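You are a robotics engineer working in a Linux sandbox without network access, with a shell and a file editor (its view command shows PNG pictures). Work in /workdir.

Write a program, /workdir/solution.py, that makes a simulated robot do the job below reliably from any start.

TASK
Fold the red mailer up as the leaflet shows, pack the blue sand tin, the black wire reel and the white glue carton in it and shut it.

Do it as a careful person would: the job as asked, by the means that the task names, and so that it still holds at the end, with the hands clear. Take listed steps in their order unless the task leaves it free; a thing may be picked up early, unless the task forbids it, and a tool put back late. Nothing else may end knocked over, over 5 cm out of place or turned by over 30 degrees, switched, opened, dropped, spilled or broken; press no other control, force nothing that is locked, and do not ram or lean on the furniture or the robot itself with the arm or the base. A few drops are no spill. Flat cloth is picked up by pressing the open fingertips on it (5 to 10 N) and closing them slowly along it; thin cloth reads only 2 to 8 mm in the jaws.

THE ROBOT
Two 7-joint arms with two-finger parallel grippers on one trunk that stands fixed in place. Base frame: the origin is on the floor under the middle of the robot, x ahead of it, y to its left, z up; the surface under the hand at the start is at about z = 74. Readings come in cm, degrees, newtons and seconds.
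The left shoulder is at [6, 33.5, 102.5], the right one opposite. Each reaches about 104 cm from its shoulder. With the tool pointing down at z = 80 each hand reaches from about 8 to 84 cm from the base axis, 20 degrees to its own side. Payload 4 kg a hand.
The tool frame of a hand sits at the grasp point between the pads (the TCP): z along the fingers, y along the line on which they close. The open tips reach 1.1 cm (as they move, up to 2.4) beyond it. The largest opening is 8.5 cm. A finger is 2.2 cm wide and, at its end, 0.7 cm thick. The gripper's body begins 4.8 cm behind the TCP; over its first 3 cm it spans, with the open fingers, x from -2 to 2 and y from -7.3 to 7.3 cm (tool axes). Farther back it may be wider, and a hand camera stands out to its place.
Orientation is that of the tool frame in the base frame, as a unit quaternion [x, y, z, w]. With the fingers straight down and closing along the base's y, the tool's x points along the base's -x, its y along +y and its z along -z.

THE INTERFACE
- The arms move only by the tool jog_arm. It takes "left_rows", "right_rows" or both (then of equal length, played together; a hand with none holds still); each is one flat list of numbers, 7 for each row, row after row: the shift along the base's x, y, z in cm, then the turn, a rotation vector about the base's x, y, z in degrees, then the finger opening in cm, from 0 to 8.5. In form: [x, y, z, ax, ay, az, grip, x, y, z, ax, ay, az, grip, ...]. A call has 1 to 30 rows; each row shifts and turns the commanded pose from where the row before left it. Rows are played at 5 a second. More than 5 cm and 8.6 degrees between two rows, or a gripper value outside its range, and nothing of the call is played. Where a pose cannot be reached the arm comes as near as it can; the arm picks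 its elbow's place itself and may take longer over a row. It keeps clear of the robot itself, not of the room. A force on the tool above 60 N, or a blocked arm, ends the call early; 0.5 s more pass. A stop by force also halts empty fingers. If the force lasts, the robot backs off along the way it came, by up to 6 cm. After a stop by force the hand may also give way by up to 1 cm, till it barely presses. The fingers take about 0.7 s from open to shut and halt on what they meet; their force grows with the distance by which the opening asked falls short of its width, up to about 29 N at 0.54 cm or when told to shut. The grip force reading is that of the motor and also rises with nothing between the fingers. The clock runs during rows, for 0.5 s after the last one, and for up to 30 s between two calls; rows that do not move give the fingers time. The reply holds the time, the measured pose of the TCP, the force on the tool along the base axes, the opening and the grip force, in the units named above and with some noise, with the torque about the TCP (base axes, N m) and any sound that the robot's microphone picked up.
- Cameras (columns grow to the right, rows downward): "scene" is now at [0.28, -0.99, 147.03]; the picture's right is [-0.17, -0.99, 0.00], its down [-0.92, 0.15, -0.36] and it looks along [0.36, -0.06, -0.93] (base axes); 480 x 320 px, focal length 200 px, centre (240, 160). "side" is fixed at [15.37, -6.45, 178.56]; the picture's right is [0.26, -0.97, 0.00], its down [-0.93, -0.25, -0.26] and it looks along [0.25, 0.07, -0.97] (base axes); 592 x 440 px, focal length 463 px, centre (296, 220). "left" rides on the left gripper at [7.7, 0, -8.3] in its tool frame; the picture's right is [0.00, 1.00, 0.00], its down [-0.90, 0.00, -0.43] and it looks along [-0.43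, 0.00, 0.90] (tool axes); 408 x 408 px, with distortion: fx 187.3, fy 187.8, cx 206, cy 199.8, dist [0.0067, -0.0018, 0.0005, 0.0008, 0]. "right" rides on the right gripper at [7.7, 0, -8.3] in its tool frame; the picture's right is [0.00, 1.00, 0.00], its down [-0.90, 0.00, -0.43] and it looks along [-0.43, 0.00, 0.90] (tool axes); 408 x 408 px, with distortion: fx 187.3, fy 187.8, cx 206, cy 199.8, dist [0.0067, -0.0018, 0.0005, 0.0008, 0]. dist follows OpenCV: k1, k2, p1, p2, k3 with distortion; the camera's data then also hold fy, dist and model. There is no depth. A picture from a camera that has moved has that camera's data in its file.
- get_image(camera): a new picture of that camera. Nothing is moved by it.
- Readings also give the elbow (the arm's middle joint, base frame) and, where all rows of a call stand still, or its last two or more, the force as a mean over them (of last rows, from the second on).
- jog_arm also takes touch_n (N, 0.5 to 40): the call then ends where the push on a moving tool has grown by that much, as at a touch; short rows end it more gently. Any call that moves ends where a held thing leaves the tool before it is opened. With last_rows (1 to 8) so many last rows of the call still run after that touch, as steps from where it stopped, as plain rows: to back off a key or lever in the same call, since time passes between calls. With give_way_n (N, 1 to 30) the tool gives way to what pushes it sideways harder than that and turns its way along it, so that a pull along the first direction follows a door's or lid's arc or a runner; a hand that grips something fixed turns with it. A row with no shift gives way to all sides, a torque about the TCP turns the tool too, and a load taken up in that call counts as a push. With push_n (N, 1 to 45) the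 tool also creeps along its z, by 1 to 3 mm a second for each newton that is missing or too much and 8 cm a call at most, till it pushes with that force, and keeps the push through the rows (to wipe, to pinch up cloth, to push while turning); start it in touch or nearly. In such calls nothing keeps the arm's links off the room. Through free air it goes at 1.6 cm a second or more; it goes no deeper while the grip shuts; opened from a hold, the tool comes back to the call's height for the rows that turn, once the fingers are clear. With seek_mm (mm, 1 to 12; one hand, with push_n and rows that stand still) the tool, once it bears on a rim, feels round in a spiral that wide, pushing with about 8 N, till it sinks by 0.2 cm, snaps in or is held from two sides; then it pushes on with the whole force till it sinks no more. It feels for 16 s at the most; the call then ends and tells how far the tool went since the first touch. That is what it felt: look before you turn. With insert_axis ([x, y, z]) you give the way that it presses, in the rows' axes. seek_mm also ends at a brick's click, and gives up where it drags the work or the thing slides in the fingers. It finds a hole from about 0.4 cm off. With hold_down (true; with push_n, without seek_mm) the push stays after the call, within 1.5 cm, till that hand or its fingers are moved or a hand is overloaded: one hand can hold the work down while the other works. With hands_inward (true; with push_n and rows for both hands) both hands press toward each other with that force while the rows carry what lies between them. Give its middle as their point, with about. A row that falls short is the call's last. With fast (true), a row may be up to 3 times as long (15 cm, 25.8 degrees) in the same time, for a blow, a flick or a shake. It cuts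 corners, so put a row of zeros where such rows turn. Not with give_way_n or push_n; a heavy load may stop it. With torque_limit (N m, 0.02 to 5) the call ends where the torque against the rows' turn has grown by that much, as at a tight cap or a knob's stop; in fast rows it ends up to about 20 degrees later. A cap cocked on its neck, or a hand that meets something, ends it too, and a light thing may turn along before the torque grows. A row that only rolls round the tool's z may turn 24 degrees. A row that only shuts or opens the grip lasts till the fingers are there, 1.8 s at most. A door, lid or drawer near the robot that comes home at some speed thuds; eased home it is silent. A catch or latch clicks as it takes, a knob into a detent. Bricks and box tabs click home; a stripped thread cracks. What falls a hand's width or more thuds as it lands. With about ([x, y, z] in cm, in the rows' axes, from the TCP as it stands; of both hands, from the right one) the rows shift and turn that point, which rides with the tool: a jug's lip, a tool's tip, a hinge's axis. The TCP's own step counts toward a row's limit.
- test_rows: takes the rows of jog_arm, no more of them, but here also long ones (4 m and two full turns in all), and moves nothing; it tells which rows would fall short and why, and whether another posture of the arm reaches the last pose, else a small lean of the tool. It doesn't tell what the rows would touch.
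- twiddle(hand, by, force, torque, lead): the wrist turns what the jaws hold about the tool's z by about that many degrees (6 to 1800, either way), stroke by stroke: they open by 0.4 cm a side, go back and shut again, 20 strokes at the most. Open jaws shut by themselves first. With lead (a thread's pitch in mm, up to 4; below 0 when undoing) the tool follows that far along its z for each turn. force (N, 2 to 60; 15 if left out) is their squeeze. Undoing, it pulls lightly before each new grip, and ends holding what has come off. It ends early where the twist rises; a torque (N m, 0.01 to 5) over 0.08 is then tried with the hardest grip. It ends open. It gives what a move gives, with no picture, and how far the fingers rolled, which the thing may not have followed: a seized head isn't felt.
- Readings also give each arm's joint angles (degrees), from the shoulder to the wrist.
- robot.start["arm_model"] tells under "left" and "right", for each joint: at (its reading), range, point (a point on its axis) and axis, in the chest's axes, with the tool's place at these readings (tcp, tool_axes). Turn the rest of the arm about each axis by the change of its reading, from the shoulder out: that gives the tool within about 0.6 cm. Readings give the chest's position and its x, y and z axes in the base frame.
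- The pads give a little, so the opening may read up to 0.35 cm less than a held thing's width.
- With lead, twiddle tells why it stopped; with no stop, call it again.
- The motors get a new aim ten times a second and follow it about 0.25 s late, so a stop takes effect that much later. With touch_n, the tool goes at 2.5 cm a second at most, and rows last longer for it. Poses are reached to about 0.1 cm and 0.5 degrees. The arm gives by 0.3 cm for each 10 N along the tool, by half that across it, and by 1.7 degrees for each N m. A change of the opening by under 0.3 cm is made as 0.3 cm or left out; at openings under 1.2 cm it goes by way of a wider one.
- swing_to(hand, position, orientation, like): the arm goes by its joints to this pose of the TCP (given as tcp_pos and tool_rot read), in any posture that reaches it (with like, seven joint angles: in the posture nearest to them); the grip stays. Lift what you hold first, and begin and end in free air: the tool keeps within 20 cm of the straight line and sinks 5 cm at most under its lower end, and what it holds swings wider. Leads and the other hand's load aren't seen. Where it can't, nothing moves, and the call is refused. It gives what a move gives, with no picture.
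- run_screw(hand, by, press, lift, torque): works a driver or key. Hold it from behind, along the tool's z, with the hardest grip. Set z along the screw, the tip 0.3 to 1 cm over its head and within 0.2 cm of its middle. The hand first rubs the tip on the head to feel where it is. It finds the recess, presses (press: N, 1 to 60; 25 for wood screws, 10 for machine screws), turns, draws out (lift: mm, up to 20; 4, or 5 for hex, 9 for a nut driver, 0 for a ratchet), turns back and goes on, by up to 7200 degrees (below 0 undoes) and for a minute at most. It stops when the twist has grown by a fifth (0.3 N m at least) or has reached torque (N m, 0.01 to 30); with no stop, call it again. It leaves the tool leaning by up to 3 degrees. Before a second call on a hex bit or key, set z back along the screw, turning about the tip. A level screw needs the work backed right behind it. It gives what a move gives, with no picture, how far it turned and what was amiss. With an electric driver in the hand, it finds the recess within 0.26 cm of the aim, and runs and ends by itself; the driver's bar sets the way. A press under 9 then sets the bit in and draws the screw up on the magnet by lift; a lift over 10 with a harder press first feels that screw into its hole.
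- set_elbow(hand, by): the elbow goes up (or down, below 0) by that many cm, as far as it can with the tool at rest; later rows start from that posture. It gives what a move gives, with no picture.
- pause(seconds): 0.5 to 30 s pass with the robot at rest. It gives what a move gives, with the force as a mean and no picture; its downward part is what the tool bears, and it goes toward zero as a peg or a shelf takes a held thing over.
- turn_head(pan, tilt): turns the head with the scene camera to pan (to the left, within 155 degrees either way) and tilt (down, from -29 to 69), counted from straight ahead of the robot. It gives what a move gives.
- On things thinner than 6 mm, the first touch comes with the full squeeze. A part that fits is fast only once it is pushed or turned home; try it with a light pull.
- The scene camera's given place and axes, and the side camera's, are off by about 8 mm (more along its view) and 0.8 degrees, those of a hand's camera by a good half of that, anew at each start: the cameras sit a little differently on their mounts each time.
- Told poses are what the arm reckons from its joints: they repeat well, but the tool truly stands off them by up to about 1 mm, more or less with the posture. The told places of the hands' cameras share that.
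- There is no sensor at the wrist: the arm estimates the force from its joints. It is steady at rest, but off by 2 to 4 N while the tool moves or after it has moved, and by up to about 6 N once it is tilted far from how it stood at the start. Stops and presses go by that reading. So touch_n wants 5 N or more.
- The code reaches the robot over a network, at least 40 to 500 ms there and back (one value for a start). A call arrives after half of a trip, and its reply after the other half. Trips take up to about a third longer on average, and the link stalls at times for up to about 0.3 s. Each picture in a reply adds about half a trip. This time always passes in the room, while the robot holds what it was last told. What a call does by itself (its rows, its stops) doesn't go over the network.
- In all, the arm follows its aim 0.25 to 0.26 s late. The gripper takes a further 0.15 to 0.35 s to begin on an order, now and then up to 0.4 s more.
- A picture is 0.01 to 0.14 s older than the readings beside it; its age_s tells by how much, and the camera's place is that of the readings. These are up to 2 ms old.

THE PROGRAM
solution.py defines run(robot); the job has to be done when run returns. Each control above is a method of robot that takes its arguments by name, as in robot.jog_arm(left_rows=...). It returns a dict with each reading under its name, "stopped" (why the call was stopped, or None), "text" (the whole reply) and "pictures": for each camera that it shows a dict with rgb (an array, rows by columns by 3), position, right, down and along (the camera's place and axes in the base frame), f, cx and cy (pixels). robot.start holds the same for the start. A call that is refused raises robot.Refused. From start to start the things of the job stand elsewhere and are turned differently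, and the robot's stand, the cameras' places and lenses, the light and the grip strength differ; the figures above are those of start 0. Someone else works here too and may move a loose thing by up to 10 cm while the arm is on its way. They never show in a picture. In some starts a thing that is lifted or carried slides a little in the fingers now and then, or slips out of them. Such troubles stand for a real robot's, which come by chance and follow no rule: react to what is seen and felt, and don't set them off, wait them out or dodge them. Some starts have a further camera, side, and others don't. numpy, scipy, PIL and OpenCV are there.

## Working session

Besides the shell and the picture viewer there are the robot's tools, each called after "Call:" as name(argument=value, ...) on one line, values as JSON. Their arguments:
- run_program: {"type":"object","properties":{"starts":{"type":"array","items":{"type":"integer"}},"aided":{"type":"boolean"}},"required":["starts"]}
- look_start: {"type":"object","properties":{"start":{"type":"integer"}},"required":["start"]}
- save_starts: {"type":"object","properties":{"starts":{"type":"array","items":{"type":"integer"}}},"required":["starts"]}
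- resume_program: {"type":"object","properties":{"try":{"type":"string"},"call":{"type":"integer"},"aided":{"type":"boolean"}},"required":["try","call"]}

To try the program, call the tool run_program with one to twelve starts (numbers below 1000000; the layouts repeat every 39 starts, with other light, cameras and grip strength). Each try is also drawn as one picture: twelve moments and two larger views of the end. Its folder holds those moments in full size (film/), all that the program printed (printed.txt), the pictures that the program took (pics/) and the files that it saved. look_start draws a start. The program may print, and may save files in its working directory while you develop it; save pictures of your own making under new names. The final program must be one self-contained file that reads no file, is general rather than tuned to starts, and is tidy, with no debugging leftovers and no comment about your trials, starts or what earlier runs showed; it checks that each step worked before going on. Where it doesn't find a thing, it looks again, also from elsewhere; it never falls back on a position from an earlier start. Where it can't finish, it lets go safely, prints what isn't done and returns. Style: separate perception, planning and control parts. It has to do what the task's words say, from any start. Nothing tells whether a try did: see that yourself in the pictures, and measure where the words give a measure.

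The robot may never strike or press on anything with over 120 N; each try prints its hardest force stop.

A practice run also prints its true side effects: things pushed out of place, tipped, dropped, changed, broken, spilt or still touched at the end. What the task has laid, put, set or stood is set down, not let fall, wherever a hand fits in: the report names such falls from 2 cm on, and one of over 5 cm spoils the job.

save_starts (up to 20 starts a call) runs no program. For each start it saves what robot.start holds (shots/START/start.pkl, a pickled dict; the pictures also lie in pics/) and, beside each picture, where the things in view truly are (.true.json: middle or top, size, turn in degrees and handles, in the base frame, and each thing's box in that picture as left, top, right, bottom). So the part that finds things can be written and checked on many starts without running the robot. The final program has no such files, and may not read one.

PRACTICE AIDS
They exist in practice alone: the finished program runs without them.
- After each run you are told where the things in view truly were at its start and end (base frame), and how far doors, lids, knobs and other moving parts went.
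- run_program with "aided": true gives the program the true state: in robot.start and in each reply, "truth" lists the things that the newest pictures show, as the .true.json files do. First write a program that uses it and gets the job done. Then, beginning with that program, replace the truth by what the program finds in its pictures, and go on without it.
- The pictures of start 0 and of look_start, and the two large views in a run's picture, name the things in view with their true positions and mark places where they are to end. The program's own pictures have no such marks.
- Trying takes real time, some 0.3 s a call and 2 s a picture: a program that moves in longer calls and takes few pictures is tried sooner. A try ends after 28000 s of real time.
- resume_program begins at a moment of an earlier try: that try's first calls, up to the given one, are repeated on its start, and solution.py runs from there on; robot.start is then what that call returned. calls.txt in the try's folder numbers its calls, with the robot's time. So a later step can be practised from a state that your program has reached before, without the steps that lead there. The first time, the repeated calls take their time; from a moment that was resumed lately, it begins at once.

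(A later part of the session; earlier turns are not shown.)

```bash
cd /workdir; ls; wc -l src/*.py
```

```text
arm.py
boards.json
boards.py
build.sh
dev.py
drops.py
dropx.py
e1.py
e2.py
earclr.py
edges.json
ev.py
evi.py
final_v1.py
fitik.py
goods.py
goodsr.py
kin.py
lay.py
lint.py
loc.py
mk.sh
mkres.py
mont.py
p1.py
p2.py
p2_worked.py
pics
pinch.py
rec.py
rect.py
reps.py
runs
shots
show.py
sim.py
solution.py
src
src_v1
src_v2
src_v2b
start0
survey.py
t1.py
t2.py
t3.py
t4.py
table.py
v
v1.py
walls.json
x1.py
x2.py
x3.py
x4.py
  122 src/a_head.py
  321 src/b_see.py
  629 src/c_plan.py
  267 src/d_control.py
  246 src/e_job.py
  128 src/z_dev.py
 1713 total
```

```bash
cd /workdir; cat src/a_head.py src/b_see.py
```

```text
"""Folds the red mailer up, packs the tin, the reel and the carton in it, and shuts it.

The parts: the things (shapes and frames), perception (pictures to places and fold angles),
planning (places to paths), control (paths to rows), and the job (steps, checks and repeats).
Lengths are in cm, angles in degrees, forces in N.
"""
import re
from collections import namedtuple
from contextlib import suppress
from functools import partial

import cv2
import numpy as np
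from scipy.spatial.transform import Rotation

# ======================================================================================
# The things
# ======================================================================================

X, Y, Z = np.eye(3)
HANDS = {'left': 1, 'right': -1}
OTHER = {'left': 'right', 'right': 'left'}
TABLE = 74.0

# The mailer's die-cut, in its own frame: origin under the middle of the base, x toward the lid.
CARD = 0.28
SKIN = CARD / 2
DEPTH, WIDTH = 5.65, 9.33           # half sizes of the base
END_WALL, SIDE_WALL, WALL_TOP, INNER_WALL = 5.8, 5.8, 0.67, 5.55
EAR_CREASE, WING_CREASE = 9.0, 8.21
LID, TUCK = 10.96, 5.08
RIM = SKIN + END_WALL               # height of the lid's crease when the walls stand
FLAP_REACH = 22.3                   # of the flat side flaps, from the middle of the base
LID_REACH = 28.6                    # of the flat lid with its tuck flap

Panel = namedtuple('Panel', 'parent outline hinge axis')
Item = namedtuple('Item', 'length width height round')
GOODS = {'blue sand tin': Item(5.0, 5.0, 3.1, True),
         'black wire reel': Item(4.8, 4.8, 2.6, True),
         'white glue carton': Item(6.6, 3.2, 2.6, False)}
ON_EDGE = {'blue sand tin': Item(5.0, 3.1, 5.0, False),
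           'black wire reel': Item(4.8, 2.6, 4.8, False),
           'white glue carton': Item(3.2, 2.6, 6.6, False)}
BOARD = 1.0                         # thickness of the board that the goods come on


class Trouble(Exception):
    """A step didn't go as planned."""


class Touched(Trouble):
    """A hand that was feeling its way met something."""


class Slipped(Trouble):
    """What the fingers should hold isn't in them."""


def cos_sin(angle):
    return np.cos(np.radians(angle)), np.sin(np.radians(angle))


def turn_about(axis, angle=1.0):
    """The rotation matrix for a turn about an axis, or for a rotation vector."""
    return cv2.Rodrigues(np.radians(angle) * np.asarray(axis, float))[0]


def turn_between(start, goal):
    """The rotation vector that takes one orientation to another."""
    return Rotation.from_matrix(goal @ start.T).as_rotvec(degrees=True)


def wrapped(angle):
    return (angle + 180) % 360 - 180


def die_cut():
    """The panels of the blank, parents first. A positive angle folds a panel up, or rocks the base back."""
    def strip(x0, x1, y0, y1):
        return np.array([(x0, y0), (x1, y0), (x1, y1), (x0, y1)])

    lid = DEPTH + END_WALL
    tuck = lid + LID
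    top = WIDTH + SIDE_WALL
    inner = top + WALL_TOP
    ear = np.array([(5.98, 9.0), (11.27, 9.0), (11.27, 11.8), (9.7, 14.15), (5.98, 14.15)])
    wing = np.array([(11.8, 8.21), (12.4, 9.7), (13.7, 11.3), (15.2, 12.4), (16.8, 13.1), (20.1, 13.1),
                     (21.75, 8.21)])
    half_tuck = np.array([(0, 7.65), (3.6, 7.65), (4.65, 7.2), (TUCK, 6.1)]) + (tuck, 0)
    inner_wall = np.array([(-5.3, 0), (5.3, 0), (5.05, INNER_WALL), (-5.05, INNER_WALL)]) + (0, inner)
    panels = {
        'base': Panel('table', strip(-DEPTH, DEPTH, -WIDTH, WIDTH), DEPTH * X, Y),
        'front wall': Panel('base', strip(-lid, -DEPTH, -EAR_CREASE, EAR_CREASE), -DEPTH * X, Y),
        'back wall': Panel('base', strip(DEPTH, lid, -EAR_CREASE, EAR_CREASE), DEPTH * X, -Y),
        'lid': Panel('back wall', strip(lid, tuck, -WING_CREASE, WING_CREASE), lid * X, -Y),
        'tuck flap': Panel('lid', np.vstack([half_tuck, half_tuck[::-1] * (1, -1)]), tuck * X, -Y)}
    for side, sign in HANDS.items():
        for name, parent, outline, crease in (
                ('front ear', 'front wall', ear * (-1, 1), EAR_CREASE),
                ('back ear', 'back wall', ear, EAR_CREASE),
                ('lid wing', 'lid', wing, WING_CREASE),
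                ('outer wall', 'base', strip(-DEPTH, DEPTH, WIDTH, top), WIDTH),
                ('wall top', f'{side} outer wall', strip(-5.3, 5.3, top, inner), top),
                ('inner wall', f'{side} wall top', inner_wall, inner)):
            panels[f'{side} {name}'] = Panel(parent, outline * (1, sign), crease * sign * Y, sign * X)
    return panels


PANELS = die_cut()
FOLDS = list(PANELS)


def place_panels(mailer):
    """The axes and origins of all panels, for a mailer given by x, y, heading and fold angles."""
    placed = {'table': (turn_about(Z, mailer['heading']), np.array([mailer['x'], mailer['y'], TABLE + SKIN]))}
    for name, panel in PANELS.items():
        axes, origin = placed[panel.parent]
        folded = axes @ turn_about(panel.axis, mailer[name])
        placed[name] = folded, origin + (axes - folded) @ panel.hinge
    return [np.array(part) for part in zip(*(placed[name] for name in PANELS))]


# ======================================================================================
# Perception
# ======================================================================================

PRISMS = [np.array([(x, y, z) for x, y in panel.outline for z in (-SKIN, SKIN)]) for panel in PANELS.values()]
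CORNERS = np.vstack(PRISMS)
CORNER_PANEL = np.repeat(np.arange(len(PRISMS)), [len(prism) for prism in PRISMS])
PANEL_STARTS = np.cumsum([len(prism) for prism in PRISMS])[:-1]
PLACE = {'x': 2.0, 'y': 2.0, 'heading': 6.0}       # with their usual doubts
TEMPLATE_REACH = 4.2

Room = namedtuple('Room', 'near far right left')
Found = namedtuple('Found', 'place heading score shape')


def mount_keys(camera):
    """The names of a camera's mounting errors: three shifts and three turns."""
    return [(camera, i) for i in range(6)]


def sample(image, pixels):
    """The image's values at these (column, row) places; zero outside it."""
    pixels = np.clip(pixels - 0.5, -1e4, 1e4).astype(np.float32)
    return cv2.remap(image, pixels[..., 0], pixels[..., 1], cv2.INTER_LINEAR)


def near(mask, reach):
    """The pixels within so many pixels of a mask."""
    return cv2.distanceTransform((~mask).astype(np.uint8), cv2.DIST_L2, 3) <= reach


class View:
    """A picture with its camera, and what the colour of each pixel tells."""

    def __init__(self, camera, picture):
        self.camera = camera
        self.place = np.array(picture['position'], float)
        self.axes = Rotation.from_matrix([picture[key] for key in ('right', 'down', 'along')]).as_matrix()
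        self.focal = np.array([picture['f'], picture.get('fy', picture['f'])])
        self.centre = np.array([picture['cx'], picture['cy']])
        self.distortion = picture.get('dist', np.zeros(5))
        self.rgb = cv2.GaussianBlur(np.asarray(picture['rgb'], np.float32)[..., :3], (0, 0), 0.7)
        r, g, b = cv2.split(self.rgb)
        red = (r - g > 0.28 * (r + g) + 4) & (g - b < 0.12 * (r + g) + 2)
        table = (g > 1.12 * r + 4) & (g > 1.03 * b)
        down, across = (np.indices(r.shape).T - self.centre[::-1]).T / self.focal[0]
        fingers = (camera in HANDS) & ((down > 0.19) | (down > 0.08) & (np.abs(across) < 0.09))
        hidden = (self.rgb.max(axis=2) < 48) & (fingers | (camera not in HANDS))
        cut_edge = (r > g) & near(red, 5) & near(table, 6)
        self.redness = r - g
        self.inside = np.select([red | cut_edge, hidden], [1.0, 0.0], -1.0).astype(np.float32)
        self.table = table.astype(np.float32)
        self.card = np.select([red, table, hidden], [1.0, -1.0, 0.0], -0.4).astype(np.float32)
        self.clear = (~fingers).astype(np.float32)

    def project(self, points, mounts):
        """Where points of the base frame lie in the picture, given the camera's mounting errors."""
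        error = np.array([mounts.get(key, 0.0) for key in mount_keys(self.camera)])
        seen = (points - self.place) @ (turn_about(error[3:]) @ self.axes).T + error[:3]
        u, v = (np.clip(seen[..., i] / np.maximum(seen[..., 2], 0.5), -3, 3) for i in (0, 1))
        k1, k2, p1, p2, k3 = self.distortion
        r2 = np.minimum(u * u + v * v, 3.0)
        radial = 1 + r2 * (k1 + r2 * (k2 + r2 * k3))
        bent = np.stack([u * radial + 2 * p1 * u * v + p2 * (r2 + 2 * u * u),
                         v * radial + 2 * p2 * u * v + p1 * (r2 + 2 * v * v)], axis=-1)
        return bent * self.focal + self.centre

    def ground_point(self, pixel, height):
        """About where the ray through a pixel meets a level plane."""
        ray = np.append((pixel - self.centre) / self.focal, 1) @ self.axes
        return self.place + ray * (height - self.place[2]) / min(ray[2], -0.1)


def on_panels(placed, panel, local):
    axes, origins = placed
    return np.einsum('nij,nj->ni', axes[panel], local) + origins[panel]


def silhouette(view, mailer, placed):
    """The mask of the modelled mailer in a view, and each panel's corners with their hull."""
    mask = np.zeros(view.card.shape, np.uint8)
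    pixels = view.project(on_panels(placed, CORNER_PANEL, CORNERS), mailer).astype(np.float32)
    hulls = []
    for corners in np.split(pixels, PANEL_STARTS):
        hull = cv2.convexHull(corners, returnPoints=False).ravel()
        cv2.fillConvexPoly(mask, ((corners[hull] - 0.5) * 8).round().astype(np.int32), 1, shift=3)
        hulls.append((corners, hull))
    return mask, hulls


def overlap(views, mailer):
    """How much red the modelled mailer covers, less what else it covers, in pixels."""
    placed = place_panels(mailer)
    return sum(float(view.card[silhouette(view, mailer, placed)[0] > 0].sum()) for view in views)


def match_outline(view, mailer, span):
    """Points of the model's outline, each with the red edge found within span pixels across it.

    Returns their panels, places on the panels, normals and edge pixels, and how many could have shown.
    """
    placed = place_panels(mailer)
    mask, hulls = silhouette(view, mailer, placed)
    panel, local, normal = [], [], []
    for i, (corners, hull) in enumerate(hulls):
        for a, b in zip(hull, np.roll(hull, -1)):
            along = corners[b] - corners[a]
            count = min(int(np.hypot(*along) / 3), 60)
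            for share in (np.arange(count) + 0.5) / max(count, 1):
                panel.append(i)
                local.append(PRISMS[i][a] + share * (PRISMS[i][b] - PRISMS[i][a]))
                normal.append(np.array([along[1], -along[0]]) / np.hypot(*along))
    panel, local, normal = np.array(panel, int), np.reshape(local, (-1, 3)), np.reshape(normal, (-1, 2))
    if len(panel) == 0:
        return panel, local, normal, normal, 0
    pixels = view.project(on_panels(placed, panel, local), mailer)
    steps = np.arange(-span - 2.5, span + 3, 0.5)
    lines = pixels[:, None] + steps[:, None] * normal[:, None]
    beside = (steps >= 2) & (steps <= 4)
    card, redness = sample(view.inside, lines), sample(view.redness, lines)
    could_show = ((sample(mask, lines)[:, beside].max(axis=1) == 0)
                  & (np.abs(card[:, np.abs(steps) == 3]).min(axis=1) > 0.5))
    fall = redness[:, :-2] - redness[:, 2:]
    before, here, after = fall[:, 3:-5], fall[:, 4:-4], fall[:, 5:-3]
    edge = (card[:, :-10] > 0.5) & (card[:, 10:] < -0.5) & (here >= before) & (here > after) & (here > 6)
    best = np.arange(len(panel)), np.argmax(np.where(edge, here, 0), axis=1)
    curve = np.minimum(before[best] - 2 * here[best] + after[best], -1e-3)
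    offset = steps[5:-5][best[1]] + 0.25 * (before[best] - after[best]) / curve
    keep = could_show & edge.any(axis=1)
    found = pixels + offset[:, None] * normal
    return panel[keep], local[keep], normal[keep], found[keep], int(could_show.sum())


def fit_outline(views, mailer, doubts, spans=(7, 5, 3, 2, 2)):
    """Fits the values named in doubts (name: standard deviation) to the red edges in the views.

    Returns the fitted mailer and the share of its outline that lies on such an edge.
    """
    names, sigma = list(doubts), np.array(list(doubts.values()))
    start = np.array([mailer.get(name, 0.0) for name in names])
    change = np.zeros(len(names))

    def changed(by):
        return {**mailer, **dict(zip(names, start + by * sigma))}

    def misses(by):
        model = changed(by)
        placed = place_panels(model)
        return np.concatenate([((view.project(on_panels(placed, panel, local), model) - found) * normal).sum(axis=1)
                               for view, (panel, local, normal, found, _) in zip(views, matches)])

    for span in spans:
        matches = [match_outline(view, changed(change), span) for view in views]
        miss = misses(change)
        slopes = np.stack([(misses(change + 0.01 * unit) - miss) / 0.01 for unit in np.eye(len(names))], axis=1)
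        step = np.zeros(len(names))
        for _ in range(4):
            weights = 0.3 / (1 + ((miss + slopes @ step) / (0.3 * span)) ** 2)
            weighted = slopes.T * weights
            step = -np.linalg.solve(weighted @ slopes + np.eye(len(names)), weighted @ miss + change)
        change = change + step
    could_show = sum(match[-1] for match in matches)
    return changed(change), np.sum(np.abs(misses(change)) < 1.5) / max(could_show, 60)


def climb(views, mailer, step):
    """Shifts and turns the model in ever smaller steps for as long as it covers more red."""
    best = overlap(views, mailer)
    while step > 0.2:
        trials = [{**mailer, name: mailer[name] + sign * step * doubt / 2}
                  for name, doubt in PLACE.items() for sign in (-1, 1)]
        scores = [overlap(views, trial) for trial in trials]
        if max(scores) > best:
            best, mailer = max(scores), trials[int(np.argmax(scores))]
        else:
            step /= 2
    return mailer


def search_mailer(views, mailer):
    """Looks for the mailer, folded as it is, round the largest red patch of each view."""
    trials = []
    for view in views:
        count, _, stats, centres = cv2.connectedComponentsWithStats((view.card > 0.5).astype(np.uint8))
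        if count < 2:
            continue
        patch = centres[1 + np.argmax(stats[1:, cv2.CC_STAT_AREA])]
        for heading in range(-180, 180, 15):
            trial = {**mailer, 'x': 0.0, 'y': 0.0, 'heading': heading}
            middle = on_panels(place_panels(trial), CORNER_PANEL, CORNERS).mean(axis=0)
            trial['x'], trial['y'], _ = view.ground_point(patch, middle[2]) - middle
            trials.append(trial)
    trials.sort(key=lambda trial: -overlap(views, trial))
    return max((climb(views, trial, 4.0) for trial in trials[:6] + [mailer]), key=lambda trial: overlap(views, trial))


def scan_folds(views, mailer, folds):
    """Tries each of these folds at all angles; a fold that doesn't show stays as it is thought to be."""
    for name in folds:
        angles = mailer[name] + np.arange(-176, 177, 4.0)
        angles = angles[(angles > -85) & (angles < 170)]
        scores = [overlap(views, {**mailer, name: angle}) - min(12 * abs(angle - mailer[name]), 90) for angle in angles]
        mailer = {**mailer, name: angles[int(np.argmax(scores))]}
    return mailer


def track_mailer(views, mailer, worked):
    """Where the mailer is now and how far the folds worked on went; also how well that fits."""
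    doubts = {**PLACE, **dict.fromkeys(FOLDS, 2.0), 'base': 0.1, **dict.fromkeys(worked, 8.0)}
    fits = []
    for guess in (lambda: mailer, lambda: search_mailer(views, mailer)):
        model = scan_folds(views, guess(), worked)
        model = scan_folds(views, climb(views, model, 1.0), worked)
        fits.append(fit_outline(views, model, doubts))
        if fits[-1][1] > 0.7:
            break
    return max(fits, key=lambda fit: fit[1])


def calibrate(views, mailer):
    """Fits the cameras' mounting errors together with the place of the flat blank."""
    doubts = dict(PLACE)
    for camera in sorted({view.camera for view in views}):
        doubts.update(zip(mount_keys(camera), [0.5] * 6 if camera in HANDS else [1.0] * 6))
    return fit_outline(views, mailer, doubts, (10, 8, 6, 4, 3, 2, 2))


def level_grid(x_range, y_range, cell, height):
    x, y = np.meshgrid(np.arange(*x_range, cell), np.arange(*y_range, cell), indexing='ij')
    return np.stack([x, y, np.full_like(x, height, float)], axis=-1)


def find_room(views, mailer):
    """The limits of the bare table round the mailer: its front edge, and what stands behind and beside."""
    grid = level_grid((0.0, 120.0), (-80.0, 80.0), 0.5, TABLE)
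    bare = (np.max([sample(view.table, view.project(grid, mailer)) for view in views], axis=0) > 0.5).astype(np.uint8)
    corners = (on_panels(place_panels(mailer), CORNER_PANEL, CORNERS) - grid[0, 0])[:, 1::-1] / 0.5
    blank = np.zeros_like(bare)
    for panel in np.split(corners.round().astype(np.int32), PANEL_STARTS):
        cv2.fillConvexPoly(blank, cv2.convexHull(panel), 1)
    taken = cv2.morphologyEx(1 - (bare | blank), cv2.MORPH_OPEN, np.ones((5, 5), np.uint8)) > 0
    x, y = grid[taken][:, 0], grid[taken][:, 1]
    aside = y - mailer['y']
    near = x[(np.abs(aside) < 15) & (x < mailer['x'])].max(initial=0.0)
    far = x[(np.abs(aside) < 15) & (x > mailer['x'] + FLAP_REACH)].min(initial=120.0)
    between = (x > near + 4) & (x < min(far - 4, mailer['x'] + LID_REACH))
    return Room(near, far, y[between & (aside < 0)].max(initial=-80.0), y[between & (aside > 0)].min(initial=80.0))


def item_headings(item):
    return [0] if item.round else range(-90, 90, 4)


def item_templates(item, cell):
    """For each heading of an item: its top's inside, and its outline's normals as three products."""
    size = int(TEMPLATE_REACH / cell)
    x, y = np.mgrid[-size:size + 1, -size:size + 1] * cell
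    for heading in item_headings(item):
        c, s = cos_sin(heading)
        outside = np.hypot(x, y) - item.length / 2 if item.round else np.maximum(
            np.abs(c * x + s * y) - item.length / 2, np.abs(c * y - s * x) - item.width / 2)
        nx, ny = np.gradient(outside, cell)
        line = np.exp(-(outside / cell) ** 2)
        inside = (outside < -0.25).astype(float)
        yield inside / inside.sum(), [line * part / line.sum() for part in (nx * nx, 2 * nx * ny, ny * ny)]


def item_scores(view, mounts, name, shape, grid, cell):
    """How much each cell of a level grid looks like the middle of an item's top, for each heading."""
    def mean(image, kernel):
        return cv2.filter2D(image.astype(np.float32), -1, kernel / 1.0)

    pixels = view.project(grid, mounts)
    rgb, clear = sample(view.rgb, pixels), sample(view.clear, pixels) > 0.99
    r, g, b = cv2.split(rgb)
    light = np.log(np.maximum(g, b) + 10)
    gx, gy = np.gradient(cv2.GaussianBlur(light, (0, 0), 0.1 / cell), cell)
    power = gx * gx + gy * gy + 0.3 ** 2
    edges = [clear * part / power for part in (gx * gx, gx * gy, gy * gy)]
    plain = rgb.max(axis=2) - rgb.min(axis=2) < 0.22 * rgb.max(axis=2) + 6
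    blue = b - np.maximum(r, g) > 0.22 * b + 8
    white = plain & (rgb.min(axis=2) > 135)
    orange = (r > 150) & (g > 0.45 * r) & (b < 0.6 * r)
    scores = []
    for inside, outline in item_templates(shape, cell):
        if name == 'black wire reel':
            hub = np.clip((mean(light, inside) - cv2.GaussianBlur(light, (0, 0), 0.2 / cell)) / 0.3, 0, 1)
            looks = mean(plain & (rgb.max(axis=2) < 135), inside) * (0.4 + 0.6 * hub)
        elif name == 'blue sand tin':
            looks = np.minimum(mean(white | blue, inside) / 0.8, 1) * np.clip(mean(blue, inside) / 0.06, 0.3, 1)
        else:
            looks = np.minimum(mean(white | orange, inside) / 0.7, 1) * (1 - np.minimum(mean(blue, inside) / 0.1, 1))
        scores.append(looks * sum(mean(edge, part) for edge, part in zip(edges, outline)))
    return np.array(scores)


def match_item(views, mounts, name, shape, region, cell, level):
    """The best place for the middle of an item that stands on a level, within a region's x and y ranges."""
    rim = int(TEMPLATE_REACH / cell)
    grid = level_grid(*(np.array(region) + (-rim * cell, rim * cell)), cell, level + shape.height)
    scores = np.mean([item_scores(view, mounts, name, shape, grid, cell) for view in views], axis=0)
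    scores = scores[:, rim:-rim, rim:-rim]
    k, i, j = np.unravel_index(np.argmax(scores), scores.shape)
    return Found(grid[rim + i, rim + j] - shape.height * Z, item_headings(shape)[k], scores[k, i, j], shape)


def find_item(views, mounts, name, region, cell):
    """Finds an item, flat or on edge; it stands on the board, unless the table or the mailer shows round it."""
    def match(level):
        return max((match_item(views, mounts, name, shape, region, cell, level)
                    for shape in (GOODS[name], ON_EDGE[name])), key=lambda found: found.score)

    found = match(TABLE + BOARD)
    ring = found.place + 3.9 * np.array([[(*cos_sin(angle), 0) for angle in range(0, 360, 5)]])
    low = np.mean([np.abs(sample(view.card, view.project(ring, mounts))) > 0.7 for view in views])
    return match(TABLE) if low > 0.3 else found


def square_round(place, reach):
    return [(value - reach, value + reach) for value in place[:2]]
```

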